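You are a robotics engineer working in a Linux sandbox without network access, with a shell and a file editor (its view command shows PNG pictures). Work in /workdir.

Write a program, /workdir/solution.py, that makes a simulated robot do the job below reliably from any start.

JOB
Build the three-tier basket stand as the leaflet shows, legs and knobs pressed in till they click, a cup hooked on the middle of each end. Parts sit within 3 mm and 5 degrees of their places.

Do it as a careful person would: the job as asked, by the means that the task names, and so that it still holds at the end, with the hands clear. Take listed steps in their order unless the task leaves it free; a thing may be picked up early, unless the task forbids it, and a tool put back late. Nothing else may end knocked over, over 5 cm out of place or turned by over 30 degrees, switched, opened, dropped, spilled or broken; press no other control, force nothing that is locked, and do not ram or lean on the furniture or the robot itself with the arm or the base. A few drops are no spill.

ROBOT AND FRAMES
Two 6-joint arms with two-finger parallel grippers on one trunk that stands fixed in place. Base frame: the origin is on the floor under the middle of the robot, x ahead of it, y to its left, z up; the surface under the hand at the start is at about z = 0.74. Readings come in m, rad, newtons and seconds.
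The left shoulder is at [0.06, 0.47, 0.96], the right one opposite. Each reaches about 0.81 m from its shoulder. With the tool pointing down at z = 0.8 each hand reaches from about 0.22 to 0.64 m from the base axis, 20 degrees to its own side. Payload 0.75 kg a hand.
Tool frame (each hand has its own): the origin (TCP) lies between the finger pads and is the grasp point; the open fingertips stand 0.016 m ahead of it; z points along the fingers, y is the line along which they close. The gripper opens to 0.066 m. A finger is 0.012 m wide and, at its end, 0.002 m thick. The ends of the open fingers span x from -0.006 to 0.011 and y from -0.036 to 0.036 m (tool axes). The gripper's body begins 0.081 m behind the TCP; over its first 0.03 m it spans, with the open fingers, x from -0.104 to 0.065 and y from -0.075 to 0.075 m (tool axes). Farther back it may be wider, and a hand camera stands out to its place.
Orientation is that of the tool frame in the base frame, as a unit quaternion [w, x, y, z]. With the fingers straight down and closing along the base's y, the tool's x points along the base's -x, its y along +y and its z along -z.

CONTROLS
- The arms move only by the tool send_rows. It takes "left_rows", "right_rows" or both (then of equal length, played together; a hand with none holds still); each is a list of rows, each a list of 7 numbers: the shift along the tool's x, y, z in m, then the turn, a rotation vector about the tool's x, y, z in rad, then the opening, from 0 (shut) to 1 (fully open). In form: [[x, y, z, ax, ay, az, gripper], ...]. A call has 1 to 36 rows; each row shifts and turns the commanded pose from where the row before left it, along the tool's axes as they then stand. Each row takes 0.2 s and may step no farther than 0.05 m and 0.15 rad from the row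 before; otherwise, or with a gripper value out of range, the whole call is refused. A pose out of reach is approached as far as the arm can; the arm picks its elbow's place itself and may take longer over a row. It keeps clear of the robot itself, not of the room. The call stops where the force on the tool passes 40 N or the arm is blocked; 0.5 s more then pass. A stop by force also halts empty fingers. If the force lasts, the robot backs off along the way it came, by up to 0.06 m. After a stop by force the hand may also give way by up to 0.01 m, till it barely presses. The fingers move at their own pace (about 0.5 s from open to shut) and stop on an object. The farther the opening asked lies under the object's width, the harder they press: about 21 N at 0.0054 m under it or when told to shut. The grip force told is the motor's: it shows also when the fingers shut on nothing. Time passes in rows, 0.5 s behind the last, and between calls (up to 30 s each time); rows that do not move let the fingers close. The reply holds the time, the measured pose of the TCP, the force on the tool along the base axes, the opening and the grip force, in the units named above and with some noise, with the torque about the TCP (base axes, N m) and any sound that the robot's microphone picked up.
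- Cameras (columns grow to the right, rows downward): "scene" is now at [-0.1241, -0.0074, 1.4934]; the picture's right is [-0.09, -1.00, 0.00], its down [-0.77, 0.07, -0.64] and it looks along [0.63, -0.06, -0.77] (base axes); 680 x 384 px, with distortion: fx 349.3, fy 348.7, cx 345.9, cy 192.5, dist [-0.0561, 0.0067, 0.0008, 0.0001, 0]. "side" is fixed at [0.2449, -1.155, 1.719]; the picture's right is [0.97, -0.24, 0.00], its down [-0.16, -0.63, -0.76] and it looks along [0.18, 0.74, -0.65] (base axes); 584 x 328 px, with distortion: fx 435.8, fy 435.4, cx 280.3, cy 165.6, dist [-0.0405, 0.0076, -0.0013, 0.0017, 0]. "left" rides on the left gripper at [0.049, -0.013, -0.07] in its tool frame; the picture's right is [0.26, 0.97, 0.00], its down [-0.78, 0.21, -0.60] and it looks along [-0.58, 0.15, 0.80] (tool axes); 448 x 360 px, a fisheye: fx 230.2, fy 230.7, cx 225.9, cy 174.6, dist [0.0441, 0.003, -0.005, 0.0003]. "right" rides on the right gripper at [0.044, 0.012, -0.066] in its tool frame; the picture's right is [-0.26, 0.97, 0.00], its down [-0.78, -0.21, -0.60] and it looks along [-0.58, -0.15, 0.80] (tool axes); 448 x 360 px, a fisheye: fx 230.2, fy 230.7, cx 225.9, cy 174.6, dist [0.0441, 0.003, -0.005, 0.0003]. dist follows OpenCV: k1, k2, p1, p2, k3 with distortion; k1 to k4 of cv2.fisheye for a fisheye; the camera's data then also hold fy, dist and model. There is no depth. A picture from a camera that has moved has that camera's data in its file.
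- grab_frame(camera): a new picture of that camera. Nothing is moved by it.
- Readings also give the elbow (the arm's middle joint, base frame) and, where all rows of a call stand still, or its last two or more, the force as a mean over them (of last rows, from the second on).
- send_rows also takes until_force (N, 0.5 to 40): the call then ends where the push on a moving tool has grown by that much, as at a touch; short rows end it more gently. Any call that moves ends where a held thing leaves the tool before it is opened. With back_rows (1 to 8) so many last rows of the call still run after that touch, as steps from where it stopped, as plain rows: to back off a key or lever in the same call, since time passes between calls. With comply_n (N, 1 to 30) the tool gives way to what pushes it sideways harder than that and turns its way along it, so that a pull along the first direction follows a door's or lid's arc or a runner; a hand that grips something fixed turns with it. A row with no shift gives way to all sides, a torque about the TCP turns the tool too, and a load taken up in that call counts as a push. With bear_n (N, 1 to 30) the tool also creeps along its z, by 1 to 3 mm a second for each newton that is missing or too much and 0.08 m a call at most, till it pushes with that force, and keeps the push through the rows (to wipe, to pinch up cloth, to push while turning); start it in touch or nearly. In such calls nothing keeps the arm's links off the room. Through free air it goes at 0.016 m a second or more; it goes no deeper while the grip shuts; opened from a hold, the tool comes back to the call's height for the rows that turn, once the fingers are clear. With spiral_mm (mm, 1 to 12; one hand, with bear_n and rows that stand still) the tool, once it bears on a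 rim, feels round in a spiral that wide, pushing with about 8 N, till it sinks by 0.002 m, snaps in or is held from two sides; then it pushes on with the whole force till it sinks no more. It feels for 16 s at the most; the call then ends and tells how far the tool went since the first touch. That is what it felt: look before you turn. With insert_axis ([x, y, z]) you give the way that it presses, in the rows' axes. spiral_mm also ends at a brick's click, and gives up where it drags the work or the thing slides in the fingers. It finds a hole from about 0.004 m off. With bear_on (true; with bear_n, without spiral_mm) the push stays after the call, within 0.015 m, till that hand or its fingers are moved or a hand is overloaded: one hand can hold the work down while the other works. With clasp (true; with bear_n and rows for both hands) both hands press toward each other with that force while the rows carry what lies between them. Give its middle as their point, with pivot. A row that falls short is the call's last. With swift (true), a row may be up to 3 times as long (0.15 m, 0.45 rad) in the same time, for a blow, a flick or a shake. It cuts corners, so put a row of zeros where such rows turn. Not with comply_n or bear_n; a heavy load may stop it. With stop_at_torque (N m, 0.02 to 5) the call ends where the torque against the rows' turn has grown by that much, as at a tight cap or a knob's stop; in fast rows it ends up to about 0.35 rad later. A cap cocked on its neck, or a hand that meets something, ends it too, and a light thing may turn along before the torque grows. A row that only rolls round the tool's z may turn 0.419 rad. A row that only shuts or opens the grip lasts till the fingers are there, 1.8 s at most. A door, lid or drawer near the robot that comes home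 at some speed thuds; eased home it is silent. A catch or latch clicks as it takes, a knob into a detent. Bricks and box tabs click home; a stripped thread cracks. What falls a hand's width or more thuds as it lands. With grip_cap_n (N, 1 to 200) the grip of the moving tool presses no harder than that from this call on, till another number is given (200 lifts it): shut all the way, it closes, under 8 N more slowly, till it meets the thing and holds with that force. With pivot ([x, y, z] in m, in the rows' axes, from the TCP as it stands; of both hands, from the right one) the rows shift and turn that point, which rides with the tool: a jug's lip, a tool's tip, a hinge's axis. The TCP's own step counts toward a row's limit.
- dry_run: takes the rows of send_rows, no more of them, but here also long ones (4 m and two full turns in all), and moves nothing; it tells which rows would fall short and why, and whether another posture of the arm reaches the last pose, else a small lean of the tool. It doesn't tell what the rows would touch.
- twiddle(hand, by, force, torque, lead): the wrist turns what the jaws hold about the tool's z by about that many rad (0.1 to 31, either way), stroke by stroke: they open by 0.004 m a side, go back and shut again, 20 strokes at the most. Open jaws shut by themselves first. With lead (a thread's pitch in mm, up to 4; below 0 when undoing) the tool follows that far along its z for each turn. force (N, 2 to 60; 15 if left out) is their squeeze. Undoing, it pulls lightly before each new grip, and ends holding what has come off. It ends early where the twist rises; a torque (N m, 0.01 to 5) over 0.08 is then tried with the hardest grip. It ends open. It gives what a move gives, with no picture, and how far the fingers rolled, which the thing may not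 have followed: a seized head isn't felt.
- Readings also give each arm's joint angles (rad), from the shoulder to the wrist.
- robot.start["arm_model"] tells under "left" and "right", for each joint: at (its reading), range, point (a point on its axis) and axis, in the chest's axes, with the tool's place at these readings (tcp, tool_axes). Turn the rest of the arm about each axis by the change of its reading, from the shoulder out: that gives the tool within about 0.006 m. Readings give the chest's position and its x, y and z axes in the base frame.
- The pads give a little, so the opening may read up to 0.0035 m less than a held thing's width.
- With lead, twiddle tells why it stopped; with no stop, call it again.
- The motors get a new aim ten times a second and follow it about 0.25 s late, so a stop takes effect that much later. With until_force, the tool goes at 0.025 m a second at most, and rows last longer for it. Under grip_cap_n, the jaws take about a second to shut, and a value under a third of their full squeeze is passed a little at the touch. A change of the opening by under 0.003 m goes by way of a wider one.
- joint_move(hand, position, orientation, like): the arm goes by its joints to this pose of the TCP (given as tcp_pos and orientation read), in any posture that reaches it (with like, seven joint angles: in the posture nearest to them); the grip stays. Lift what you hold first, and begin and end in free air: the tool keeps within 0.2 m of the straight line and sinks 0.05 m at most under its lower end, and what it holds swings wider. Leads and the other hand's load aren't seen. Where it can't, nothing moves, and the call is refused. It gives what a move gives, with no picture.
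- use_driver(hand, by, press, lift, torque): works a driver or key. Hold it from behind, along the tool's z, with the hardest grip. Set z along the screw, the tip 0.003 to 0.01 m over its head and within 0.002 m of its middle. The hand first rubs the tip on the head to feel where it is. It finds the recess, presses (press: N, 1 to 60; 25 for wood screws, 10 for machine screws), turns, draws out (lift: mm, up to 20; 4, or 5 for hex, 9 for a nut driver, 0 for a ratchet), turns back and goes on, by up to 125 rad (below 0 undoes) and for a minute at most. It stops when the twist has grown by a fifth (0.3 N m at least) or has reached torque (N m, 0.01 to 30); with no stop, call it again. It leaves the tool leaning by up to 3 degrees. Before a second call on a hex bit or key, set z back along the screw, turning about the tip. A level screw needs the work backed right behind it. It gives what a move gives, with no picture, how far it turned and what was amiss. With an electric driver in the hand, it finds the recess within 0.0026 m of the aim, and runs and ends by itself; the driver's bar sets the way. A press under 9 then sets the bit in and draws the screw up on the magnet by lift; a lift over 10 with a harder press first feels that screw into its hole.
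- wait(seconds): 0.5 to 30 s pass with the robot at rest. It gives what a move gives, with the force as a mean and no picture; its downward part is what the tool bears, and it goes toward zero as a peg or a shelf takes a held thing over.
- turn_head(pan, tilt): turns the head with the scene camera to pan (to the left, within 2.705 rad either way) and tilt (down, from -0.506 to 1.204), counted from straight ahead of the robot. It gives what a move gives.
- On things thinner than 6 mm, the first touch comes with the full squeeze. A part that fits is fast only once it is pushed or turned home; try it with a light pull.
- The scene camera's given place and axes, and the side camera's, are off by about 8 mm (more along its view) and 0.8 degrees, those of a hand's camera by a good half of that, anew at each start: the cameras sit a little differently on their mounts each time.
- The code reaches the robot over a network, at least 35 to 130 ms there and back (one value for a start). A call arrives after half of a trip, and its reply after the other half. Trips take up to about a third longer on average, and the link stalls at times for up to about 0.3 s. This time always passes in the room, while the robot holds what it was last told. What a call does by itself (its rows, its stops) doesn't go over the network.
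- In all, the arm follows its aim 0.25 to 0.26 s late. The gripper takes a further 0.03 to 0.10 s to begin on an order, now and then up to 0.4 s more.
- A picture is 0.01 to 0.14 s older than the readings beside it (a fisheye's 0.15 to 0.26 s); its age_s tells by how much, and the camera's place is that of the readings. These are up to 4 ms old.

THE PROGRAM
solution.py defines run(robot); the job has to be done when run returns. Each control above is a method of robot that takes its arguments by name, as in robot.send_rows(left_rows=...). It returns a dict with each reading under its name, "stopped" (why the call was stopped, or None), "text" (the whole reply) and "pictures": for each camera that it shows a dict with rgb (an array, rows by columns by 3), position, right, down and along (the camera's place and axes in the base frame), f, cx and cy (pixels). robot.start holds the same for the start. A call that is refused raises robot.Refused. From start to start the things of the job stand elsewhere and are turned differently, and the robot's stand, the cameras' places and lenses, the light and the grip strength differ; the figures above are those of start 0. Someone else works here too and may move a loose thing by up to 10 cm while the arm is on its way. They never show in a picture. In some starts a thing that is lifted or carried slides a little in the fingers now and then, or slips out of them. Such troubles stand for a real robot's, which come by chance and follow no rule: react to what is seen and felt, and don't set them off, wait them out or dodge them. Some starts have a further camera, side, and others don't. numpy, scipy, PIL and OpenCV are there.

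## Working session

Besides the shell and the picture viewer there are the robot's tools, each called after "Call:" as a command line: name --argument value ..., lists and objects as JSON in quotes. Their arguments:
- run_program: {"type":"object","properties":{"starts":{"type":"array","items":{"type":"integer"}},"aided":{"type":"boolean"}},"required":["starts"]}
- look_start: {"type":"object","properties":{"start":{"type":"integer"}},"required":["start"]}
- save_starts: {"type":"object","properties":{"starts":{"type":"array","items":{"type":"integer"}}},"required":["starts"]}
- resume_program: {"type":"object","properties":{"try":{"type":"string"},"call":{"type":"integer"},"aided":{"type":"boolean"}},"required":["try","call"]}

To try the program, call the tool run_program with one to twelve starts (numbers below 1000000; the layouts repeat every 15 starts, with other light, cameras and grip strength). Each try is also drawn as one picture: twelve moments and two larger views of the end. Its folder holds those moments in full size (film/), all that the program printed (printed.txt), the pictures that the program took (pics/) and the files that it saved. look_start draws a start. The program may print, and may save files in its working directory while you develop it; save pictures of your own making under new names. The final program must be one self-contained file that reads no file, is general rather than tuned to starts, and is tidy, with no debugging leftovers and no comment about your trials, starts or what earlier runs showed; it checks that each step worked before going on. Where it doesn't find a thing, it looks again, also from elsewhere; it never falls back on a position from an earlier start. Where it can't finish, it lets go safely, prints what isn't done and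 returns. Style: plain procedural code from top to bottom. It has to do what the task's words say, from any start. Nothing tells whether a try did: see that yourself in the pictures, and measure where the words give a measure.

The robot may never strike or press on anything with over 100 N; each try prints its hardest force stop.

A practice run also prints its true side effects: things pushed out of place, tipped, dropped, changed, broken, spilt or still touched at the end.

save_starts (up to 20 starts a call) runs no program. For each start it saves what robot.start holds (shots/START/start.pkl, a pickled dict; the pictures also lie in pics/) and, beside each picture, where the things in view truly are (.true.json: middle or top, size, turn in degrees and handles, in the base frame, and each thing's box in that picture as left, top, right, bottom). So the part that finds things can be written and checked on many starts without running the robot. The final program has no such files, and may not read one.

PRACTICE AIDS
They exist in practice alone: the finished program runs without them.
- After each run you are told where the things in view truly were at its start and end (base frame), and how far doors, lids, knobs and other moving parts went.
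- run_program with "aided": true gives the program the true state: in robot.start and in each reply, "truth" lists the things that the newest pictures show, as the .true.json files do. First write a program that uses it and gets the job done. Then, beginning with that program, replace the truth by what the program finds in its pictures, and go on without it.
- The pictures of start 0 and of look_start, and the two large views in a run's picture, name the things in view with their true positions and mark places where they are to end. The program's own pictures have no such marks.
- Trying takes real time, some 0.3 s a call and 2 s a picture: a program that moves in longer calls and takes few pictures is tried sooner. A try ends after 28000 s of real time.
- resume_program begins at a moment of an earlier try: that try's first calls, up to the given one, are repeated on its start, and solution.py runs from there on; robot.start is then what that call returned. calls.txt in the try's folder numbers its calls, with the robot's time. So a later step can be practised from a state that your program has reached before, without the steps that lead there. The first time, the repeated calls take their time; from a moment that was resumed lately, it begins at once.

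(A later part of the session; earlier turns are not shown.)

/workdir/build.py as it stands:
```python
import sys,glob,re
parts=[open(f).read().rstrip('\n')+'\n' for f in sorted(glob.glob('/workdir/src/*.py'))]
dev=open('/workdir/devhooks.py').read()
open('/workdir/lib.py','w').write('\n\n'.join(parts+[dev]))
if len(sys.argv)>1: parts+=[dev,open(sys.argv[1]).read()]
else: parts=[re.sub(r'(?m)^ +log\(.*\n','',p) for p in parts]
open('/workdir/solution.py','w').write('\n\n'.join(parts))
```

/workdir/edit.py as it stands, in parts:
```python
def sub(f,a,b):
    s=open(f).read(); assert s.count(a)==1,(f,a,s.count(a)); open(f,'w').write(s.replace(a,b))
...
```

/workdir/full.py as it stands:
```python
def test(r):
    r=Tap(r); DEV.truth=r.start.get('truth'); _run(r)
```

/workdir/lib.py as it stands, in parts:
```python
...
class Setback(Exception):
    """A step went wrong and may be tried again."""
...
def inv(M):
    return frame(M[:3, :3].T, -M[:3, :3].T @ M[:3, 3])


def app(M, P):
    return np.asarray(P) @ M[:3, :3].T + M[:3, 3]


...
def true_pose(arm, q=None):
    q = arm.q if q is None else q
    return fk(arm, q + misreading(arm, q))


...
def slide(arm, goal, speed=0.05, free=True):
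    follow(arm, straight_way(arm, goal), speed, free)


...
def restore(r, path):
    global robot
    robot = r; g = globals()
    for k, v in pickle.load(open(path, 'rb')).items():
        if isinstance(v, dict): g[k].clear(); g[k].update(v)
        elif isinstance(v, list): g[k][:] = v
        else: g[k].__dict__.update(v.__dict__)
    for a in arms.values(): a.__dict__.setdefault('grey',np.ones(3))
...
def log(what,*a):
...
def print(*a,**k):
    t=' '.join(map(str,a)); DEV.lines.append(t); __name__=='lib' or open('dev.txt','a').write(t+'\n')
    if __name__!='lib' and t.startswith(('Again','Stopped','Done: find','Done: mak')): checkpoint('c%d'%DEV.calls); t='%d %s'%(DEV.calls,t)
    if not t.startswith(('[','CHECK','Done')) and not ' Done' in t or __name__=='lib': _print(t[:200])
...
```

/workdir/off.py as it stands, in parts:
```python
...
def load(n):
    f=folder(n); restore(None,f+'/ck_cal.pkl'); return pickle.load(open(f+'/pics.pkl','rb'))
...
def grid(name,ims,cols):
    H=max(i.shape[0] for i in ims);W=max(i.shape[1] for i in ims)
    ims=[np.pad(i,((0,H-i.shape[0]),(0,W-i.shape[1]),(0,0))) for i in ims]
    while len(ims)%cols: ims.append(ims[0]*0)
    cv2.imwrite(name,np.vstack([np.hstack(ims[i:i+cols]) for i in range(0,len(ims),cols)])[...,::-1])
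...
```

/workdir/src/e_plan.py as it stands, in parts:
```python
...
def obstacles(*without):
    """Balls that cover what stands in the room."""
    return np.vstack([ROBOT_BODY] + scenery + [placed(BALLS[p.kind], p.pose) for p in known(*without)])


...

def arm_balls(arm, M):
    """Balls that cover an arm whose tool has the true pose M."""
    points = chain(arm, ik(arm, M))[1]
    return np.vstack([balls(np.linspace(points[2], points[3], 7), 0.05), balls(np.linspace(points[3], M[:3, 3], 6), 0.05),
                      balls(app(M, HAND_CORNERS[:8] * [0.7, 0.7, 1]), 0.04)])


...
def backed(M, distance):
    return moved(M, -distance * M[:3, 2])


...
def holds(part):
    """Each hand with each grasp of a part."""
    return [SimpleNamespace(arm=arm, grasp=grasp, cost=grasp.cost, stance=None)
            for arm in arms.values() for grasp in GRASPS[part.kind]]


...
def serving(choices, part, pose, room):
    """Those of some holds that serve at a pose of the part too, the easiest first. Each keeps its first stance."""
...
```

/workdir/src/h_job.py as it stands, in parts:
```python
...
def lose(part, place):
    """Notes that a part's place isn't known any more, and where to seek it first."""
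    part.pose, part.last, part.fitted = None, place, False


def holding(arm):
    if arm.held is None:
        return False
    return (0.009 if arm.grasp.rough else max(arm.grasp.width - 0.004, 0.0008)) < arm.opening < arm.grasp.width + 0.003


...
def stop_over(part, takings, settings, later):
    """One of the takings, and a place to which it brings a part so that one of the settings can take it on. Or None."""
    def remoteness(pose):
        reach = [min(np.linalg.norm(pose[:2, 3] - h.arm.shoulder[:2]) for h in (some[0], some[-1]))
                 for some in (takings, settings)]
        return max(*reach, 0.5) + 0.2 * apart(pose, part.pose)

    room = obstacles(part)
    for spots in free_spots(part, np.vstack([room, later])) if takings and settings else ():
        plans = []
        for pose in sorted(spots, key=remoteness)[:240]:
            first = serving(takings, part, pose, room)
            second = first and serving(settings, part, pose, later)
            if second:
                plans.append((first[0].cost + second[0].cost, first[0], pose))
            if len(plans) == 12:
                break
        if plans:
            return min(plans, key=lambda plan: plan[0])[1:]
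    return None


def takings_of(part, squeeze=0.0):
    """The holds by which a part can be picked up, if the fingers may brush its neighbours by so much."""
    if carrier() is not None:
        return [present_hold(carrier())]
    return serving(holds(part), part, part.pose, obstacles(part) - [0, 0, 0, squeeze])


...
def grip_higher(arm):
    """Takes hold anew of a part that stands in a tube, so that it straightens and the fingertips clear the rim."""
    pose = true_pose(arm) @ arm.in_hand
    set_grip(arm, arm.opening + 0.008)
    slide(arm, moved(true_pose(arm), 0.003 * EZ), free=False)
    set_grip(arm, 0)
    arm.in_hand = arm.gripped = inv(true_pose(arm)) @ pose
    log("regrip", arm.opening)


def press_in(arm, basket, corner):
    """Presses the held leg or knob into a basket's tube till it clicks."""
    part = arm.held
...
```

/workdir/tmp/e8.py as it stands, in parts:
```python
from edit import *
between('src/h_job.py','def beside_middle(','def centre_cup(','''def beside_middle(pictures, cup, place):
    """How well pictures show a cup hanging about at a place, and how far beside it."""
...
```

```bash
cd /workdir && cat src/b_arm.py; cat off.py; cat devhooks.py; cat drop.py
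```

```text
# ---------------------------------------------------------------- arms

UPPER_ARM, ELBOW_BEND, FOREARM, HAND = np.hypot(0.3, 0.06), np.arctan2(0.06, 0.3), 0.3, 0.2
LOWEST = np.array([-1.9, -1.3, 0.47, -2.0, 0.22, -2.85])
HIGHEST = np.array([1.9, 1.17, 2.9, 2.0, 2.1, 2.85])
STIFFNESS = np.array([86.0, 265.0, 240.0, 21.0, 78.0, 21.0])
FULL_OPENING = 0.066

robot = None
arms = {}
heard = set()


def chain(arm, q):
    """The tool's frame, and a point on each joint's axis and the axes, at joint angles q."""
    s = arm.side
    waist = rot_z(s * q[0])
    elbow = arm.shoulder + waist @ rot_y(q[1] + ELBOW_BEND)[:, 2] * UPPER_ARM
    fore = waist @ rot_y(q[1] + q[2])
    wrist = elbow + fore[:, 2] * FOREARM
    rolled = fore @ rot_z(s * q[3])
    R = rolled @ rot_y(q[4]) @ rot_z(s * q[5])
    return (frame(R, wrist + R[:, 2] * HAND),
            np.array([arm.shoulder, arm.shoulder, elbow, wrist, wrist, wrist]),
            np.array([s * EZ, waist[:, 1], waist[:, 1], s * fore[:, 2], rolled[:, 1], s * R[:, 2]]))


def fk(arm, q):
    return chain(arm, q)[0]


def ik(arm, M):
    d = M[:3, 3] - M[:3, 2] * HAND - arm.shoulder
    span = min(np.linalg.norm(d), UPPER_ARM + FOREARM - 1e-5)
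    azimuth, slope = heading(d), np.arctan2(np.hypot(d[0], d[1]), d[2])
    a = np.arccos((UPPER_ARM ** 2 + span ** 2 - FOREARM ** 2) / (2 * UPPER_ARM * span))
    b = np.arccos((FOREARM ** 2 + span ** 2 - UPPER_ARM ** 2) / (2 * FOREARM * span))
    W = (rot_z(azimuth) @ rot_y(slope + b)).T @ M[:3, :3]
    roll, pitch = heading(W[:, 2]), lean(W)
    spin = heading(((rot_z(roll) @ rot_y(pitch)).T @ W)[:, 0])
    s = arm.side
    return np.array([s * azimuth, slope - a - ELBOW_BEND, a + b + ELBOW_BEND, s * roll, pitch, s * spin])


def jacobian(arm, q):
    M, points, axes = chain(arm, q)
    return np.vstack([np.cross(axes, M[:3, 3] - points).T, axes.T])


def weight(arm, q):
    """The torque of the arm's own weight on each joint, in N m."""
    M, points, axes = chain(arm, q)
    places = [(1.8, points[2], 2), (1.0, points[3], 3), (0.8, points[3] + 0.1 * M[:3, 2], 6)]
    return sum(9.8 * mass * (np.arange(6) < joints) * (axes[:, 1] * (p - points)[:, 0] - axes[:, 0] * (p - points)[:, 1])
               for mass, p, joints in places)


def misreading(arm, q):
    """By how much the true joint angles exceed the read ones."""
    return arm.offset + arm.flex * weight(arm, q)


def true_pose(arm, q=None):
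    q = arm.q if q is None else q
    return fk(arm, q + misreading(arm, q))


def readings(arm, M):
    """The joint readings at which the tool truly has the pose M."""
    q = ik(arm, M)
    return q - misreading(arm, q - arm.offset)


def reachable(arm, M):
    q = ik(arm, M)
    return np.all((q > LOWEST) & (q < HIGHEST))


def read_pose(reply, hand):
    w, x, y, z = reply[hand + "_orientation"]
    return frame(Rotation.from_quat([x, y, z, w]).as_matrix(), reply[hand + "_tcp_pos"])


def listen(reply):
    """Notes whether the last thing heard of a catch was that it snapped in or popped out."""
    for sound in str(reply.get("heard")).split(","):
        if "snap" in sound:
            heard.add("snap")
        elif "pop" in sound:
            heard.discard("snap")
    return reply


def note(reply):
    """Takes over the readings of a reply."""
    for arm in arms.values():
        arm.q = ik(arm, read_pose(reply, arm.name))
        arm.force = np.array(reply[arm.name + "_force"])
        arm.opening = reply[arm.name + "_opening"]
    return listen(reply)


def play(arm, q):
    """The middle and the half width of the band within which a joint rests off its command."""
    load = weight(arm, q)
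    return (arm.droop - load * [0, 0.00178, 0.0016, 0.009, 0.013, 0],
            arm.drag + [0.004, 0.0035, 0.003, 0.0015, 0.001, 0.003] + np.abs(load) * [0, 0.00075, 0.0005, 0, 0, 0])


def command_for(arm, q, step):
    """The command under which each joint, moving the way of the step, is at q in spite of its friction."""
    sag, band = play(arm, q)
    return q + sag + band * np.clip(step / 0.0015, -1, 1)


def learn_play(arm, step):
    """Corrects the joints' bands by where a step through free air has ended."""
    sag, band = play(arm, arm.q)
    off, moving = arm.command - arm.q - sag, np.abs(step) > 0.002
    error = off - np.where(moving, band * np.sign(step), np.clip(off, -band, band))
    arm.droop = arm.droop + 0.5 * error
    if np.abs(step).max() < 0.06:
        arm.drag = np.clip(arm.drag + 0.1 * moving * np.sign(step) * error, -0.001, 0.005)


def reset_command(arm):
    """Gives the arm a known command, about where it stands."""
    arm.command = arm.q + play(arm, arm.q)[0]
    M = fk(arm, arm.command)
    x, y, z, w = Rotation.from_matrix(M[:3, :3]).as_quat()
    try:
        note(robot.joint_move(hand=arm.name, position=M[:3, 3].tolist(), orientation=[w, x, y, z],
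                              like=np.insert(arm.command, 2, 0).tolist()))
    except robot.Refused:
        arm.command = arm.q


def rows_through(arm, commands, speed):
    """Rows that lead through joint commands, easing in and out; speed in m a second."""
    points = np.array([arm.command] + list(commands))
    fine = np.vstack([np.linspace(a, b, 12, endpoint=False) for a, b in zip(points, points[1:])] + [points[-1:]])
    poses = [fk(arm, q) for q in fine]
    steps = np.array([gap(inv(a) @ b) for a, b in zip(poses, poses[1:])])
    length = np.r_[0, np.cumsum(np.maximum.reduce([np.linalg.norm(steps[:, :3], axis=1), np.full(len(steps), 1e-7),
                                                   np.linalg.norm(steps[:, 3:], axis=1) / 3,
                                                   np.abs(np.diff(fine, axis=0)).max(axis=1) / 4]))]
    count = int(np.ceil(length[-1] / (0.2 * speed)))
    pace = np.r_[0.3, 0.7, np.ones(count - 1), 0.6, 0.25] if count > 2 else np.ones(count)
    at = np.r_[0, np.cumsum(pace)] / pace.sum() * length[-1]
    rows, M = [], poses[0]
    for q in np.array([np.interp(at[1:], length, column) for column in fine.T]).T:
        row = gap(inv(M) @ fk(arm, q)).round(4)
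        rows.append(row.tolist() + [arm.grip])
        M = M @ shift(row)
    return rows


def send(arm, commands, speed=0.2):
    """Leads the command through the joint angles."""
    rows = rows_through(arm, commands, speed) + [[0.0] * 6 + [arm.grip]]
    for first in range(0, len(rows), 36):
        try:
            stopped = note(robot.send_rows(**{arm.name + "_rows": rows[first:first + 36]}))["stopped"]
        except robot.Refused as reason:
            stopped = reason
        if stopped:
            reset_command(arm)
            raise Setback("the %s arm was stopped: %s" % (arm.name, stopped))
    arm.command = np.array(commands[-1])
    if apart(fk(arm, arm.q), fk(arm, arm.command)) > 0.06 or np.abs(arm.q - arm.command).max() > 0.3:
        reset_command(arm)
        raise Setback("the %s arm has strayed from its way" % arm.name)


def follow(arm, path, speed=0.2, free=True):
    """Moves along joint angles, taking up each joint's play wherever it turns back."""
    path = [arm.q] + list(path)
    send(arm, [command_for(arm, q, b - a) for a, b in zip(path, path[1:]) for q in (a, b)], speed)
    log("move", arm, path, speed, free)
    if free:
        learn_play(arm, arm.q - path[-2])


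def straight_way(arm, goal):
    """Joint angles along the straight way of the tool to a true pose."""
    start = true_pose(arm)
    x = gap(inv(start) @ goal)
    count = 1 + int(np.linalg.norm(x[:3]) / 0.025 + np.linalg.norm(x[3:]) / 0.2)
    return [readings(arm, start @ shift(x * k / count)) for k in range(1, count + 1)]


def slide(arm, goal, speed=0.05, free=True):
    follow(arm, straight_way(arm, goal), speed, free)


def line_up(arm, goal, back, point, within=0.001):
    """Comes to a true pose in ever shorter steps from behind, till a point of the tool is on its line."""
    for distance in (0.005, 0.0015, 0.0003, -0.0007, -0.0015):
        slide(arm, moved(goal, distance * back))
        off = np.linalg.norm(np.cross(app(true_pose(arm), point) - app(goal, point), back))
        log("lineup", arm, app(true_pose(arm), point) - app(goal, point) - distance * back)
        if distance < 0.002 and off < within:
            break


def trim(arm, goal, along):
    """Takes out the tool's error along one direction."""
    for _ in range(3):
        off = (goal - true_pose(arm))[:3, 3] @ along
        log("lineup", arm, -off * along)
        if abs(off) < 0.0006:
            break
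        slide(arm, moved(true_pose(arm), off * along), free=False)


def advance(arm, goal, step=0.0045, lag=0.0045):
    """Feels its way straight to a true pose. False if something holds the hand back."""
    start = true_pose(arm)
    x, way = gap(inv(start) @ goal), unit((goal - start)[:3, 3])
    count = 1 + int(np.linalg.norm(x[:3]) / step)
    for k in range(1, count + 1):
        M, before = start @ shift(x * k / count), arm.q
        slide(arm, M, 0.04, free=False)
        behind = (M - true_pose(arm))[:3, 3] @ way
        log("advance", arm, (true_pose(arm) - M)[:3, 3])
        if behind > lag:
            return False
        if behind < lag / 2:
            learn_play(arm, arm.q - before)
    return True


def pushing(arm, q, step, force):
    """The command under which the tool, coming to q by the step, pushes with a force."""
    return command_for(arm, q, step) + force @ jacobian(arm, q)[:3] / STIFFNESS


def press(arm, q, force):
    """Bears straight down with so many newtons on what the hand touches at the joint angles q."""
    sinking = np.linalg.lstsq(jacobian(arm, q), [0, 0, -0.002, 0, 0, 0], rcond=None)[0]
    send(arm, [pushing(arm, q, sinking, -force * EZ)], 0.03)


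def stir(arm, M, radius, force):
    """Circles round a true pose while bearing down, so that a peg on a rim finds its hole."""
    inward = unit((arm.shoulder - M[:3, 3]) * [1, 1, 0])
    steps = [radius * rot_z(k * np.pi / 3) @ inward for k in range(7)] + [np.zeros(3)]
    path = [arm.q] + [readings(arm, moved(M, step)) for step in steps]
    send(arm, [pushing(arm, b, b - a, 200 * step - force * EZ) for a, b, step in zip(path, path[1:], steps)], 0.03)
    log("stir", arm, (true_pose(arm) - M)[:3, 3])


def sink(arm, goal, force):
    """Lowers the hand to a true pose, circling with a light force where it sticks. False if it stays stuck."""
    for radius in (0.002, 0.003, 0.004):
        if advance(arm, goal, 0.0032, 0.0035) or "snap" in heard:
            return True
        stir(arm, moved(goal, (true_pose(arm) - goal)[2, 3] * EZ), radius, force)
    return advance(arm, goal, 0.0032, 0.0035) or "snap" in heard


def relax(arm):
    send(arm, [arm.q + play(arm, arm.q)[0]], 0.04)


def set_grip(arm, opening):
    share = float(np.clip(opening / FULL_OPENING, 0, 1))
    if share != arm.grip:
        arm.grip = share
        note(robot.send_rows(**{arm.name + "_rows": [[0.0] * 6 + [share]] * 3}))


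def other(arm):
    return arms["left" if arm.name == "right" else "right"]


def camera_frame(picture):
    u, _, vt = np.linalg.svd(np.array([picture["right"], picture["down"], picture["along"]], float).T)
    return frame(u @ vt, picture["position"])


def begin(the_robot):
    global robot
    robot = the_robot
    start = robot.start
    for name, side in (("left", -1), ("right", 1)):
        mount = inv(read_pose(start, name)) @ camera_frame(start["pictures"][name])
        arms[name] = SimpleNamespace(
            name=name, side=side, grip=1.0, held=None, offset=np.zeros(6), flex=np.zeros(6), droop=np.zeros(6),
            drag=np.zeros(6), shoulder=np.add(start["arm_model"][name]["point"][1], start["chest position"]),
            stated_mount=mount, mount=mount, lens=start["pictures"][name], grey=np.ones(3))
    note(start)
    for arm in arms.values():
        reset_command(arm)
import lib,pickle,glob,json
from lib import *
del print
def folder(n): return sorted(glob.glob(f'/workdir/runs/02[234]_start{n}'))[0]
def load(n):
    f=folder(n); restore(None,f+'/ck_cal.pkl'); return pickle.load(open(f+'/pics.pkl','rb'))
def alltruth(pics):
    T={}
    for p in pics:
        for t in p['truth'] or []: T[(t['name'],tuple(t['centre']))]=t
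    return list(T.values())
def grid(name,ims,cols):
    H=max(i.shape[0] for i in ims);W=max(i.shape[1] for i in ims)
    ims=[np.pad(i,((0,H-i.shape[0]),(0,W-i.shape[1]),(0,0))) for i in ims]
    while len(ims)%cols: ims.append(ims[0]*0)
    cv2.imwrite(name,np.vstack([np.hstack(ims[i:i+cols]) for i in range(0,len(ims),cols)])[...,::-1])
def best_views(pics,kind,pose,things,count=6):
    c=app(pose,np.mean(BOUNDS[kind],0))
    return sorted([p for p in pics if in_sight(p,c[None],things)[0]],key=lambda p:np.linalg.norm(eye(p)[:3,3]-c))[:count]
def aligned_truth(pics):
    T=alltruth(pics); a=np.array([b.pose[:2,3] for c,b in baskets.items() if c!='pink']); b=np.array([[t for t in T if c in t['name']][0]['centre'][:2] for c in baskets if c!='pink'])
    W=frame(rot_z(heading(a[1]-a[0])-heading(b[1]-b[0]))); W[:2,3]=a.mean(0)-app(W,np.r_[b.mean(0),0])[:2]; W[2,3]=baskets['pink'].pose[2,3]-0.749
    out=[]
    for t in T:
        k=[k for k in SHAPES if k in t['name']]
        if k: out.append((k[0],app(W,t['centre']),t))
    return out
def surveys():
    out=[folder(n) for n in range(15)]
    for f in sorted(glob.glob('/workdir/runs/03[24-9]_start*')+glob.glob('/workdir/runs/0[4-9]?_start*')):
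        if os.path.exists(f+'/pics.pkl') and os.path.exists(f+'/dev.txt') and open(f+'/dev.txt').read(400).count('found leg'): out.append(f)
    return out
def load_survey(f):
    import re
    if os.path.exists(f+'/ck_cal.pkl'): restore(None,f+'/ck_cal.pkl'); pics=pickle.load(open(f+'/pics.pkl','rb'))
    else:
        t=open(f+'/dev.txt').read(); c=int(re.search(r'\[(\d+)\] found leg',t).group(1)); restore(None,f+'/ck_%s.pkl'%re.search(r'CHECKPOINT (\S+)',t).group(1))
        pics=[p for p in pickle.load(open(f+'/pics.pkl','rb')) if p['call']<=c]
    parts[:]=[]; [setattr(a,"grey",np.ones(3)) for a in arms.values()]
    for c,b in baskets.items(): parts.append(b)
    scenery.clear(); bench.mat=np.ones(MAP.shape[:2],bool); baskets['pink'].fitted=True
    for a in arms.values(): a.grey=mat_colour([p for p in pics if p["hand"]==a.name])
    return [balanced(p,arms[p["hand"]].grey) for p in pics]
# ---- dev hooks
import pickle, time, sys, os
np.set_printoptions(linewidth=200, suppress=True, precision=1)
DEV = SimpleNamespace(calls=0, pics=[], truth=None, t=0)
class Tap:
    def __init__(s, r): s.r = r; s.start = r.start; s.Refused = r.Refused
    def __getattr__(s, n):
        f = getattr(s.r, n)
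        def g(**k):
            DEV.calls += 1; r = f(**k)
            if r.get('truth'): DEV.truth = r['truth']
            if 't' in r: DEV.t = r['t']
            DEV.reply = r
            if r.get('heard') or r.get('stopped'): print('[%d] %s HEARD %s STOPPED %s'%(DEV.calls,n,r.get('heard'),r.get('stopped')))
            return r
        return g
_snap = snap
def snap(arm):
    p = _snap(arm); p['call'] = DEV.calls; p['truth'] = DEV.truth; DEV.pics.append(dict(p)); return p
STATE = ['arms', 'baskets', 'parts', 'scenery', 'bench']
def checkpoint(name):
    g = globals(); pickle.dump({k: g[k] for k in STATE if k in g}, open(f'ck_{name}.pkl', 'wb')); print('CHECKPOINT', name, 'call', DEV.calls, 't', DEV.t, 'cpu %.0f'%time.process_time())
def restore(r, path):
    global robot
    robot = r; g = globals()
    for k, v in pickle.load(open(path, 'rb')).items():
        if isinstance(v, dict): g[k].clear(); g[k].update(v)
        elif isinstance(v, list): g[k][:] = v
        else: g[k].__dict__.update(v.__dict__)
    for a in arms.values(): a.__dict__.setdefault('grey',np.ones(3))
def dump():
    for p in DEV.pics: p.pop('tensor',None); p.pop('grain',None)
    pickle.dump(DEV.pics, open('pics.pkl', 'wb')); pickle.dump(DEV.log, open('log.pkl', 'wb')); pickle.dump(DEV.moves, open('moves.pkl', 'wb'))
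def truth(name, near=None):
    c = [t for t in DEV.truth if name in t['name']]
    return c if near is None else min(c, key=lambda t: np.linalg.norm(np.subtract(t['centre'][:len(near)], near)))
def mm(v): return np.round(np.asarray(v) * 1000, 1)
def resume(r,path):
    r=Tap(r); DEV.truth=r.start.get('truth'); restore(r,'/workdir/runs/'+path); note(r.start); return r
def rectify(pic,origin,e1,e2,w,h,step=0.0002):
    x,y=np.meshgrid(np.arange(-w,w+1e-9,step),np.arange(h,-h-1e-9,-step))
    P=np.asarray(origin)+x[...,None]*e1+y[...,None]*e2
    im=np.ascontiguousarray(pixels(pic['rgb'],project(pic,app(inv(eye(pic)),P))))
    for k in range(-int(h*100),int(h*100)+1):
        v=int(round((h-k*0.01)/step)); cv2.line(im,(0,v),(8,v),(255,255,0),1); cv2.putText(im,'%.0f'%(np.dot(origin,e2)*1000+k*10),(9,v+4),0,0.35,(255,255,0),1)
    for k in range(-int(w*100),int(w*100)+1):
        u=int(round((w+k*0.01)/step)); cv2.line(im,(u,0),(u,8),(255,255,0),1)
    return im
def side_view(pic,c,w,h,step=0.0002):
    d=unit((np.asarray(c)-eye(pic)[:3,3])*[1,1,0]); return rectify(pic,c,np.cross(d,EZ),EZ,w,h,step)
def save_row(name,ims):
    H=max(i.shape[0] for i in ims); cv2.imwrite(name,np.hstack([np.pad(i,((0,H-i.shape[0]),(0,3),(0,0))) for i in ims])[...,::-1])
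def tpose(t,off=(0,0.002,0)):
    return frame(rot_z(np.radians(t['yaw'])),np.array([*t['centre'][:2],t['foot_top_z'][0]])+off)
def hear():
    h=list(heard); heard.clear(); return h
def tell(t): return '%s %s yaw %.0f tilt %d z %s'%(t['name'][:6],t['centre'],t['yaw'],t['tilt'],t['foot_top_z'])
def draw(p,kind,pose,things=(),size=80,zoom=4,also=None):
    M=inv(eye(p))@pose; c=project(p,app(M,np.mean(BOUNDS[kind],0)))
    im=cv2.resize(cv2.getRectSubPix(p['rgb'],(size,size),tuple(map(float,c))),None,fx=zoom,fy=zoom,interpolation=cv2.INTER_CUBIC)
    for X,col in ((also,(0,255,255)),(pose,(255,0,0))):
        if X is None: continue
        P,D,con=outline(p,kind,X,things)
        for uv in (project(p,app(inv(eye(p))@X,P))-c+size/2)*zoom-0.5: cv2.circle(im,tuple(np.round(uv*16).astype(int)),14,col,-1,cv2.LINE_AA,4)
    return im
DEV.log=[]; DEV.moves=[]; DEV.sounds=[]
def log(what,*a):
    import copy
    if what in('relocate','load'):
        part,pics,pose,score=a[:4]; old=a[4] if len(a)>4 else part.pose; arm=arms[pics[0]['hand']]; A=true_pose(arm)[:3,:3] if what=='load' else np.eye(3)
        d=np.r_[A.T@(pose-old)[:3,3],A.T@gap(pose@inv(old))[3:]]; txt='%s %.2f %s'%(part.kind,score,mm(d))
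        if what=='load' and DEV.truth and truth(part.kind): t=truth(part.kind,middle(part.kind,pose)); txt+=' true %s tilt %d/%d'%(mm(np.subtract(t['centre'],middle(part.kind,pose))),t['tilt'],np.degrees(lean(pose)))
        DEV.log.append(dict(what=what,kind=part.kind,pic={k:v for k,v in pics[0].items() if k not in('tensor','grain')},pose=pose,old=old,score=score,call=DEV.calls))
    elif what=='grip': txt='%.1f %s'%(a[0].opening*1000,mm((inv(a[1])@true_pose(a[0]))[:3,3]))
    elif what=='move':
        arm,path,speed,free=a; DEV.moves.append(dict(call=DEV.calls,hand=arm.name,path=np.array(path),q=arm.q,c=arm.command,speed=speed,free=free,droop=arm.droop,drag=arm.drag,force=arm.force,opening=arm.opening)); return
    elif what=='found': txt=a[0]+' '+' '.join('%.2f%s%s/%d'%(s,'' if possible(a[0],M) else 'x',mm(M[:3,3]).round(),np.degrees(lean(M))) for s,M in sorted(a[1],key=lambda f:-f[0])[:(10 if len([p for p in parts if p.pose is None])>2 else 4)])
    elif what in('lineup','advance','stir'):
        arm,d=a; out=unit((true_pose(arm)[:3,3]-arm.shoulder)*[1,1,0]); A=np.array([out,np.cross(EZ,out),EZ]); txt='%s F%s'%(mm(A@d),(A@arm.force).round())
    elif what=='close': txt='None' if a[1] is None else '%s %s'%(mm(gap(inv(a[0].pose)@levelled(a[1]))),a[1].count)
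    elif what=='hung':
        pics,b,H,pose,score=a; txt='%d %.2f %s'%(len(pics),score,mm(gap(inv(H)@pose)))
        if DEV.truth and truth('green') and truth('cup'): txt+=' true %s'%mm(gap(inv(tpose(truth('cup',H[:3,3]),(0,0,0)))@tpose(truth('green')[0],(0,0,0))))[:3]
    elif what=='relay': txt='%s by %s cost %.2f tilt %.1f to %s lean %.1f'%(a[0].name,a[1].arm.name,a[1].cost,np.pi-lean(a[1].grasp.pose),mm(a[2][:3,3]),lean(a[2]))
    elif what=='plan':
        if a[2] is not None: return
        part,p=a[:2]; txt='%s at %s '%(part.name,mm(part.pose[:3,3]))+('NONE' if p is None else '%s cost %.2f tilt %.1f'%(p.arm.name,p.cost,np.pi-lean(p.grasp.pose)))
    elif what in('enter','press'):
        arm,place=a; txt='%s F%s %s'%(mm(app(true_pose(arm),arm.in_hand[:3,3])-place[:3,3]),arm.force,heard)
    elif what=='done':
        arm,part=a; txt=part.name; checkpoint('%s%d'%(part.kind,sum(p.fitted and p.kind==part.kind for p in parts)))
    elif what=='held': txt='None' if a[1] is None else '%s %s'%(mm(gap(inv(a[0])@eye(a[1].picture)@a[1].pose)),a[1].count)
    elif what=='ease': txt='%s %s %.2f'%(a[0].kind,mm(a[0].pose[:3,3]),a[1])
    else: txt=' '.join(map(str,a))
    print('[%d] %s %s'%(DEV.calls,what,txt))
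def loadpic(path):
    import json
    d=json.load(open(path[:-4]+'.json')); p=dict(d); p['rgb']=cv2.imread(path)[...,::-1].copy(); h=path[:-4].split('_')[-1]; p['file']=path
    if h in arms: p.update(hand=h,q=ik(arms[h],camera_frame(p)@inv(arms[h].stated_mount)))
    return p
_print=print
DEV.lines=[]
def print(*a,**k):
    t=' '.join(map(str,a)); DEV.lines.append(t); __name__=='lib' or open('dev.txt','a').write(t+'\n')
    if __name__!='lib' and t.startswith(('Again','Stopped','Done: find','Done: mak')): checkpoint('c%d'%DEV.calls); t='%d %s'%(DEV.calls,t)
    if not t.startswith(('[','CHECK','Done')) and not ' Done' in t or __name__=='lib': _print(t[:200])
_run=run
def go_on(r,first):
    g=globals(); g['begin']=lambda r:None; del STEPS[:first]; _run(r)
def run(r):
    try: test(r)
    except (GiveUp,Setback) as e: print('FAILED',repr(e),'call',DEV.calls)
    finally: dump(); print('end call',DEV.calls,'t',DEV.t,'cpu %.0f'%time.process_time(),'MB',__import__('resource').getrusage(0).ru_maxrss//1024)
class Dropper(Tap):
    def __init__(s,r,rate): Tap.__init__(s,r); s.rng=np.random.default_rng(int(abs(r.start['left_tcp_pos'][0])*1e4)); s.plan={}; s.rate=rate
    def send_rows(s,**k):
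        (key,rows),=k.items(); arm=arms[key[:-5]]; f=Tap.__getattr__(s,'send_rows')
        if arm.held is not None and rows[0][6]==0 and any(rows[0][:6]) and 'snap' not in heard and other(arm).held is None:
            n=s.plan.setdefault(id(arm.held),int(s.rng.integers(2,40)) if s.rng.random()<s.rate[arm.held.kind] else 10**6)
            s.plan[id(arm.held)]=n-len(rows)
            if n<len(rows):
                s.plan[id(arm.held)]=10**6; wide=min(1,(arm.opening+.014)/.066)
                r=f(**{key:rows[:n]+[[0]*6+[wide]]*3+[[0]*6+[0]]*3}); note(r)
                print('DROP',arm.held.name,'at',mm(middle(arm.held.kind,true_pose(arm)@arm.in_hand)).round(),'call',DEV.calls,'opening %.1f'%(1000*arm.opening))
                return dict(r,stopped='test drop')
        return f(**k)
def test(r):
    r=Dropper(r,dict(leg=.15,knob=.3,cup=.6,basket=.25)); DEV.truth=r.start.get('truth'); _run(r)
```

```bash
cd /workdir && grep -v -E 'lineup|advance' runs/056_start101/dev.txt | tail -42 | cut -c1-220
```

```text
CHECKPOINT leg3 call 189 t 352.0 cpu 89
[189] done leg
[189] plan leg at [474.  -19.4 767.1] NONE
[189] relay leg by left cost 5.55 tilt 2.1 to [454.  330.  752.4] lean 1.6
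[193] relocate leg 0.63 [-4.6 -1.3  0.  -0.5 -3.8 42.2]
[200] grip 12.9 [-0.4  0.5  1.1]
Again, since the leg has slipped out.
CHECKPOINT c202 call 202 t 384.3 cpu 92
[211] found leg 0.59[573. 431. 757.]/89 0.59[573. 430. 757.]/90 0.34[699. 512. 790.]/119 0.20[667. 486. 742.]/0
[219] found leg 0.53[485. 421. 762.]/91 0.05[524. 425. 742.]/0
[219] plan leg at [564.9  83.6 754.7] left cost 1.31 tilt 0.3
[222] relocate leg 0.73 [ 2.1 -0.6 -0.1 -0.  -0.  -0. ]
[229] grip 14.4 [-1.3 -0.7  0.2]
[231] load leg 0.70 [ 0.1  0.3 -0.1  2.2  0.8 -0.7] true [-2.2 -0.9 -4.2] tilt 0/0
[249] load leg 0.71 [ 0.2  0.5 -0.2  1.6  1.4 -0.5] true [-0.4 -0.4 -4.8] tilt 0/0
[256] enter [-0.8  0.9  2.8] F[-2.   0.5  0.9] set()
[257] press [-1.9 -0.2 -3.5] F[ 0.3 -0.4  0.6] set()
[258] press [-6.3 -0.5 -8.8] F[-1.3 -0.9  3.6] set()
[259] press [-10.3  -1.  -19.1] F[0.7 0.4 2.2] set()
[263] regrip 0.0
[264] press [-3.4  0.6 -5.3] F[-0.2  0.6  1.4] set()
[265] press [ -6.8   0.5 -12.8] F[-0.8  0.1  1.3] set()
[266] press [-12.    0.8 -19.1] F[-1.7  0.6  0.3] set()
Again, since the leg didn't click.
CHECKPOINT c268 call 268 t 512.0 cpu 119
[277] found leg 0.75[582. 459. 793.]/122 0.69[582. 459. 794.]/122 0.55[492. 438. 758.]/97 0.39[456. 464. 744.]/0
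[283] found leg 0.78[582. 459. 795.]/123 0.77[582. 459. 795.]/123 0.00[589. 495. 742.]/0
[283] plan leg at [582.  459.  794.6] left cost 2.99 tilt 1.4
[286] relocate leg 0.79 [ 0.1  1.   0.7 -0.9  0.3 -8.2]
[296] grip 14.4 [-1.   0.6  0.6]
[298] load leg 0.68 [  1.2  -0.7  -1.8   9.3   0.4 -12.2] true [-0.9 -0.3 -6.1] tilt 124/123
[306] load leg 0.50 [ 0.9  0.7 -1.8  0.3  0.3 -2.9] true [-1.  -1.4 -3.9] tilt 1/0
[313] stir [-0.7  3.7 -0.8] F[-4. -1.  6.]
[316] stir [-0.7  3.5 -0.1] F[-3.  0.  6.]
[319] stir [ 0.7  5.  -0.8] F[-3. -1.  6.]
[321] enter [ 2.6  6.2 14.1] F[-1.6  0.   5.5] set()
Again, since the leg missed its hole.
CHECKPOINT c323 call 323 t 628.5 cpu 143
[325] load leg 0.73 [ 1.5 -0.  -2.6  1.5  0.7 -7.3] true [-0.4  0.2 -5.6] tilt 92/92
Stopped, since 'NoneType' object is not subscriptable. Not done: the lower legs, the yellow basket, the upper legs, the green basket, the knobs, the first cup, the second cup.
CHECKPOINT c333 call 333 t 646.9 cpu 144
end call 334 t 652.2 cpu 144 MB 302
```

```bash
cd /workdir && cat > tmp/e1.py <<'EOF'
from edit import *
sub('src/h_job.py','''                if arm.held is None:
                    lose(part, part.pose)''','''                if arm.held is None and part.pose is not None:
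                    lose(part, part.pose)''')
sub('src/h_job.py','''    return serving(holds(part), part, part.pose, obstacles(part) - [0, 0, 0, squeeze])
''','''    room = obstacles(part)
    choices = serving(holds(part), part, part.pose, room - [0, 0, 0, squeeze])
    return [h for h in choices if not between_pads(h.stance @ h.grasp.pose, h.grasp.opening, room)]
''')
sub('src/e_plan.py','''def arm_balls(arm, M):''','''def between_pads(M, opening, room):
    """Whether the fingers would shut on something of the room."""
    return (abs(app(inv(M), room[:, :3]) - [0.0035, 0, 0.0025]) < [0.0075, opening / 2, 0.0125]).all(1).any()


def arm_balls(arm, M):''')
sub('src/h_job.py','''    log("regrip", arm.opening)
''','''    log("regrip", arm.opening)
    if not holding(arm):
        slide(arm, backed(true_pose(arm), 0.05))
        raise Setback("the %s has slipped out" % arm.held.name)
''')
EOF
cat edit.py; PYTHONPATH=. python3 tmp/e1.py; python3 build.py full.py; grep -v -E 'lineup|advance' runs/056_start107/dev.txt | grep -A14 'DROP green' | cut -c1-200; ls runs/056_start107 | head -50; cat dry.sh
```

```text
def sub(f,a,b):
    s=open(f).read(); assert s.count(a)==1,(f,a,s.count(a)); open(f,'w').write(s.replace(a,b))
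def between(f,a,b,new):
    s=open(f).read(); i=s.index(a); j=s.index(b,i) if b else len(s); open(f,'w').write(s[:i]+new+s[j:])
DROP green basket at [ 501. -267. 1013.] call 645 opening 0.0
Again, since the right arm was stopped: test drop.
CHECKPOINT c646 call 646 t 1161.6 cpu 151
Again, since the green basket can't be made out.
CHECKPOINT c663 call 663 t 1186.1 cpu 154
[665] plan green basket at [ 499.5 -266.8  748.8] right cost 0.53 tilt 0.0
Again, since the green basket can't be made out.
CHECKPOINT c682 call 682 t 1215.2 cpu 158
[685] plan green basket at [ 499.5 -266.8  748.8] right cost 0.52 tilt 0.0
Again, since the green basket can't be made out.
CHECKPOINT c702 call 702 t 1245.2 cpu 162
[705] plan green basket at [ 499.5 -266.8  748.8] right cost 0.52 tilt 0.0
Again, since the green basket can't be made out.
CHECKPOINT c722 call 722 t 1275.3 cpu 166
[725] plan green basket at [ 499.5 -266.8  748.8] right cost 0.52 tilt 0.0
calls.txt
ck_basket2.pkl
ck_c169.pkl
ck_c191.pkl
ck_c215.pkl
ck_c234.pkl
ck_c258.pkl
ck_c282.pkl
ck_c309.pkl
ck_c415.pkl
ck_c465.pkl
ck_c489.pkl
ck_c646.pkl
ck_c663.pkl
ck_c682.pkl
ck_c702.pkl
ck_c71.pkl
ck_c722.pkl
ck_c742.pkl
ck_c762.pkl
ck_c782.pkl
ck_c802.pkl
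ck_c822.pkl
ck_c842.pkl
ck_c862.pkl
ck_leg1.pkl
ck_leg2.pkl
ck_leg3.pkl
ck_leg4.pkl
ck_leg5.pkl
ck_leg6.pkl
ck_leg7.pkl
ck_leg8.pkl
dev.txt
film
film.png
log.pkl
moves.pkl
pics
pics.pkl
printed.txt
solution.py
python3 t_dry.py 9 0 1 2 3 4 5 6 > tmp/s1.txt 2>&1 & python3 t_dry.py 7 8 10 11 12 13 14 > tmp/s2.txt 2>&1; wait; cat tmp/s1.txt tmp/s2.txt | grep -v '^ *$' | awk '!s[$0]++' | cut -c1-320 | tail -50
```

```bash
cd /workdir && cat > t8.py <<'EOF'
from off import *
f='runs/056_start107'
restore(None,f+'/ck_c663.pkl'); pics=[p for p in pickle.load(open(f+'/pics.pkl','rb')) if 640<p['call']<=705]
print([(p['call'],p['hand']) for p in pics])
for t in pics[-1]['truth']:
    if 'basket' in t['name']: print(t)
grid('tmp/a.png',[p['rgb'] for p in pics[:9]],3)
EOF
python3 t8.py; ls runs/056_start107/pics | tail -30 | tr '\n' ' '; sed -n 640,668p runs/056_start107/calls.txt | cut -c1-150
```

```text
[(644, 'right'), (649, 'right'), (651, 'right'), (653, 'right'), (665, 'right'), (668, 'right'), (670, 'right'), (672, 'right'), (685, 'right'), (688, 'right'), (690, 'right'), (692, 'right'), (705, 'right')]
{'name': 'yellow tier basket', 'centre': [0.485, -0.121, 0.862], 'size': [0.201, 0.141, 0.035], 'yaw': 100.0, 'tilt': 0, 'foot_top_z': [0.844, 0.879]}
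{'name': 'green tier basket', 'centre': [0.447, -0.269, 0.851], 'size': [0.201, 0.141, 0.035], 'yaw': -78.0, 'tilt': 76, 'foot_top_z': [0.749, 0.952]}
877_scene.json 877_scene.png 880_right.json 880_right.png 883_right.json 883_right.png 885_right.json 885_right.png 887_right.json 887_right.png 891_scene.json 891_scene.png 894_scene.json 894_scene.png 897_scene.json 897_scene.png 900_right.json 900_right.png 903_right.json 903_right.png 905_right.json 905_right.png 907_right.json 907_right.png 911_scene.json 911_scene.png 914_scene.json 914_scene.png 917_scene.json 917_scene.png 640 1149.7 s send_rows
641 1150.7 s send_rows
642 1152.4 s send_rows
643 1154.6 s send_rows
644 1154.6 s grab_frame
645 1160.9 s send_rows
646 1161.6 s joint_move
647 1163.2 s send_rows
648 1166.5 s send_rows
649 1166.5 s grab_frame
650 1170.7 s send_rows
651 1170.7 s grab_frame
652 1174.3 s send_rows
653 1174.4 s grab_frame
654 1178.5 s send_rows
655 1179.6 s turn_head
656 1180.7 s wait
657 1180.7 s grab_frame
658 1182.2 s turn_head
659 1183.2 s wait
660 1183.2 s grab_frame
661 1185.0 s turn_head
662 1186.1 s wait
663 1186.1 s grab_frame
664 1190.1 s send_rows
665 1190.1 s grab_frame
666 1191.9 s send_rows
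667 1195.0 s send_rows
668 1195.1 s grab_frame
```

View /workdir/tmp/a.png

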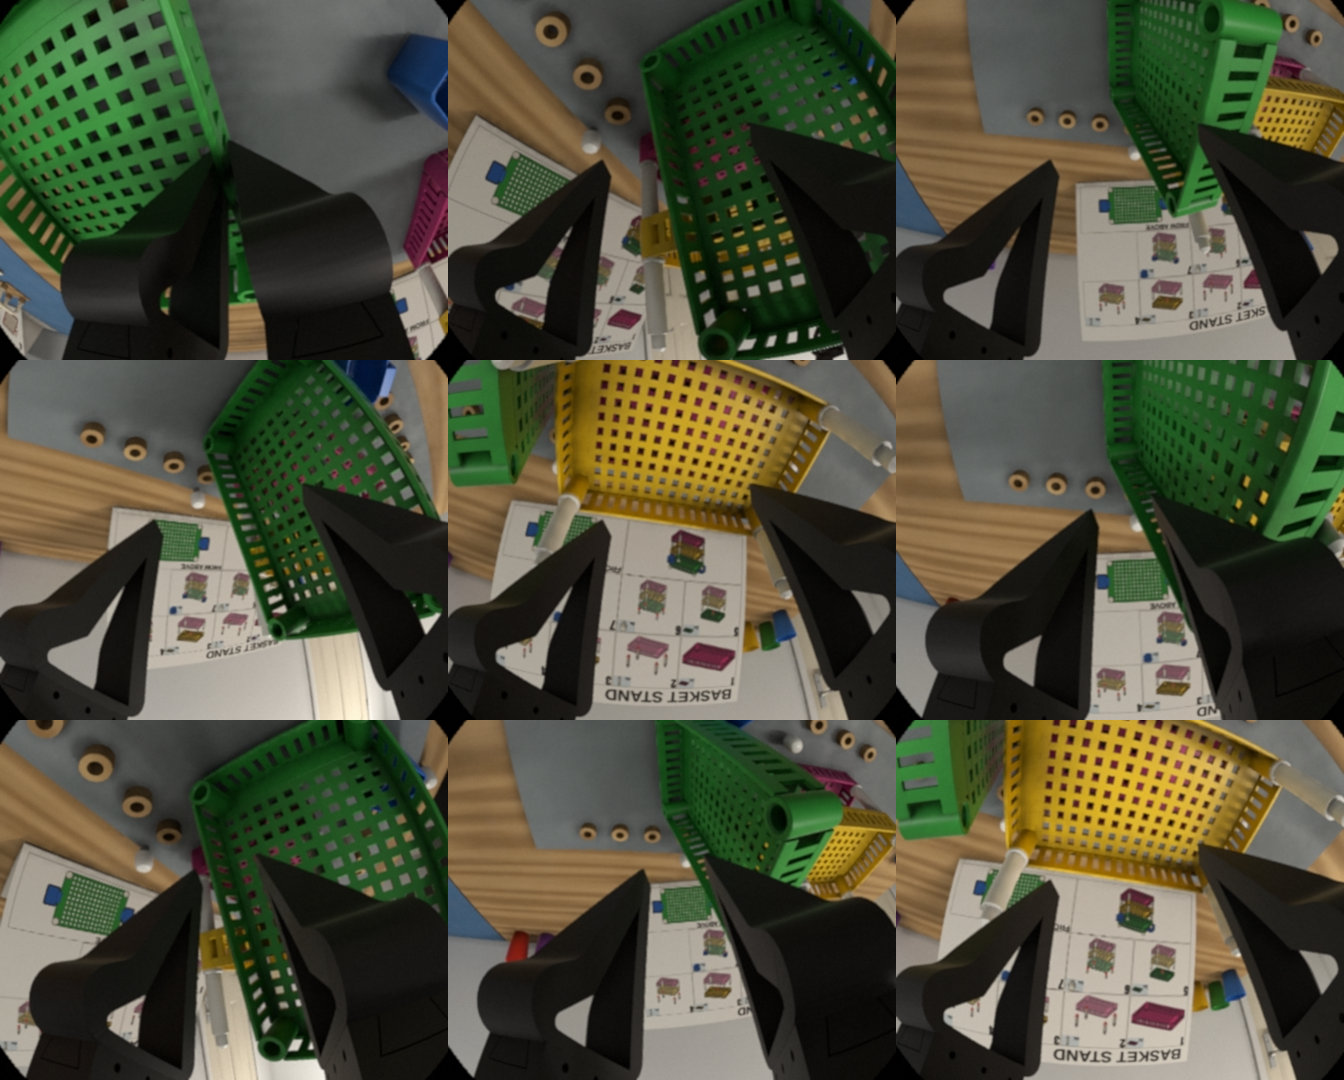

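```bash
cd /workdir && for f in runs/0[3-5]?_start*/printed.txt; do case $f in runs/040*|runs/056*|runs/04[1-9]*) continue;; esac; grep -H -i -E 'slip|left the|leaves' $f | head -2 | cut -c1-190; done
```

```text
runs/034_start30/printed.txt:231 Again, since the left arm was stopped: stopped in row 12 (left hand): the held thing left the tool; the commanded pose is now the measured one.
runs/051_start73/printed.txt:Again, since the right arm was stopped: stopped in row 11 (right hand): the held thing left the tool; the commanded pose is now the measured one.
runs/051_start74/printed.txt:Again, since the left arm was stopped: stopped in row 16 (left hand): the held thing left the tool; the commanded pose is now the measured one.
runs/053_start76/printed.txt:407 Again, since the right arm was stopped: stopped in row 13 (right hand): the held thing left the tool; the commanded pose is now the measured one.
runs/053_start77/printed.txt:204 Again, since the right arm was stopped: stopped in row 10 (right hand): the held thing left the tool; the commanded pose is now the measured one.
runs/053_start77/printed.txt:384 Again, since the right arm was stopped: stopped in row 10 (right hand): the held thing left the tool; the commanded pose is now the measured one.
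```

```bash
cd /workdir && for s in 034_start30 053_start76 053_start77; do echo == $s; grep -v -E 'lineup|advance|CHECK' runs/$s/dev.txt | grep -B3 -A4 'left the tool' | cut -c1-170; done
```

```text
== 034_start30
[215] plan yellow basket at [400.8 242.9 748.1] left cost 2.05 tilt 0.6
[221] close [ 0.   0.3  0.4 -0.   0.  -0.7] [78, 0, 9]
[228] grip 2.1 [-0.8  0.7  0.1]
[230] send_rows HEARD thud STOPPED stopped in row 12 (left hand): the held thing left the tool; the commanded pose is now the measured one
Again, since the left arm was stopped: stopped in row 12 (left hand): the held thing left the tool; the commanded pose is now the measured one.
[237] plan yellow basket at [434.2 196.2 748.1] left cost 1.43 tilt 0.6
[243] close [ 0.2 -0.7  0.4 -0.   0.  -0.9] [87, 0, 9]
[250] grip 2.1 [-0.2  0.4  0.6]
[255] held [-0.1  1.8 -0.6  0.2 11.   5.5] [93, 1, 14]
== 053_start76
[393] close [-0.1  0.1  0.  -0.  -0.   0. ] [67, 1, 7]
[403] grip 2.2 [ 0.4 -0.  -0.1]
[405] held [  0.4   1.1   0.4 -11.6 -18.3   0.8] [46, 0, 0]
[406] send_rows HEARD None STOPPED stopped in row 13 (right hand): the held thing left the tool; the commanded pose is now the measured one
Again, since the right arm was stopped: stopped in row 13 (right hand): the held thing left the tool; the commanded pose is now the measured one.
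[414] plan green basket at [ 402.8 -330.6  746.7] right cost 0.40 tilt 0.0
[419] close [-0.1  0.4  0.  -0.  -0.   0.1] [67, 1, 7]
[427] grip 2.2 [-0.4  0.1 -0.1]
[429] held [ -0.1   1.3   0.3 -11.4 -12.6   0.5] [45, 0, 0]
== 053_start77
[193] close [ 0.1 -0.  -0.7  0.  -0.   0.9] [83, 0, 13]
[200] grip 2.3 [-0.7 -0.2  0.5]
[202] held [ -0.2   0.1   1.5   4.9 -12.5   0.5] [49, 0, 5]
[203] send_rows HEARD thud STOPPED stopped in row 10 (right hand): the held thing left the tool; the commanded pose is now the measured one
Again, since the right arm was stopped: stopped in row 10 (right hand): the held thing left the tool; the commanded pose is now the measured one.
[215] plan yellow basket at [379.9 112.8 749.1] right cost 0.62 tilt 0.4
[220] close [ 0.5 -0.4 -0.2  0.  -0.   1.9] [85, 0, 13]
[229] grip 2.3 [2.6 0.3 1.6]
[231] held [-0.5 -0.3  1.5 -4.2 12.   3.7] [46, 0, 5]
--
[373] close [-0.1 -0.3  0.5 -0.  -0.   1.1] [99, 1, 14]
[380] grip 2.3 [ 0.5 -1.  -0.3]
[382] held [ 0.2 -0.1  0.2 -8.5  5.2 -0.9] [65, 0, 4]
[383] send_rows HEARD thud STOPPED stopped in row 10 (right hand): the held thing left the tool; the commanded pose is now the measured one
Again, since the right arm was stopped: stopped in row 10 (right hand): the held thing left the tool; the commanded pose is now the measured one.
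[389] plan green basket at [ 408.9 -452.9  748.7] right cost 0.34 tilt 0.0
[394] close [-0.3  0.   0.   0.   0.   0.7] [97, 0, 14]
[402] grip 2.3 [ 0.1 -0.4  0.5]
[404] held [ 0.1  0.1  0.8 -3.9  6.9 -0.6] [66, 0, 4]
```

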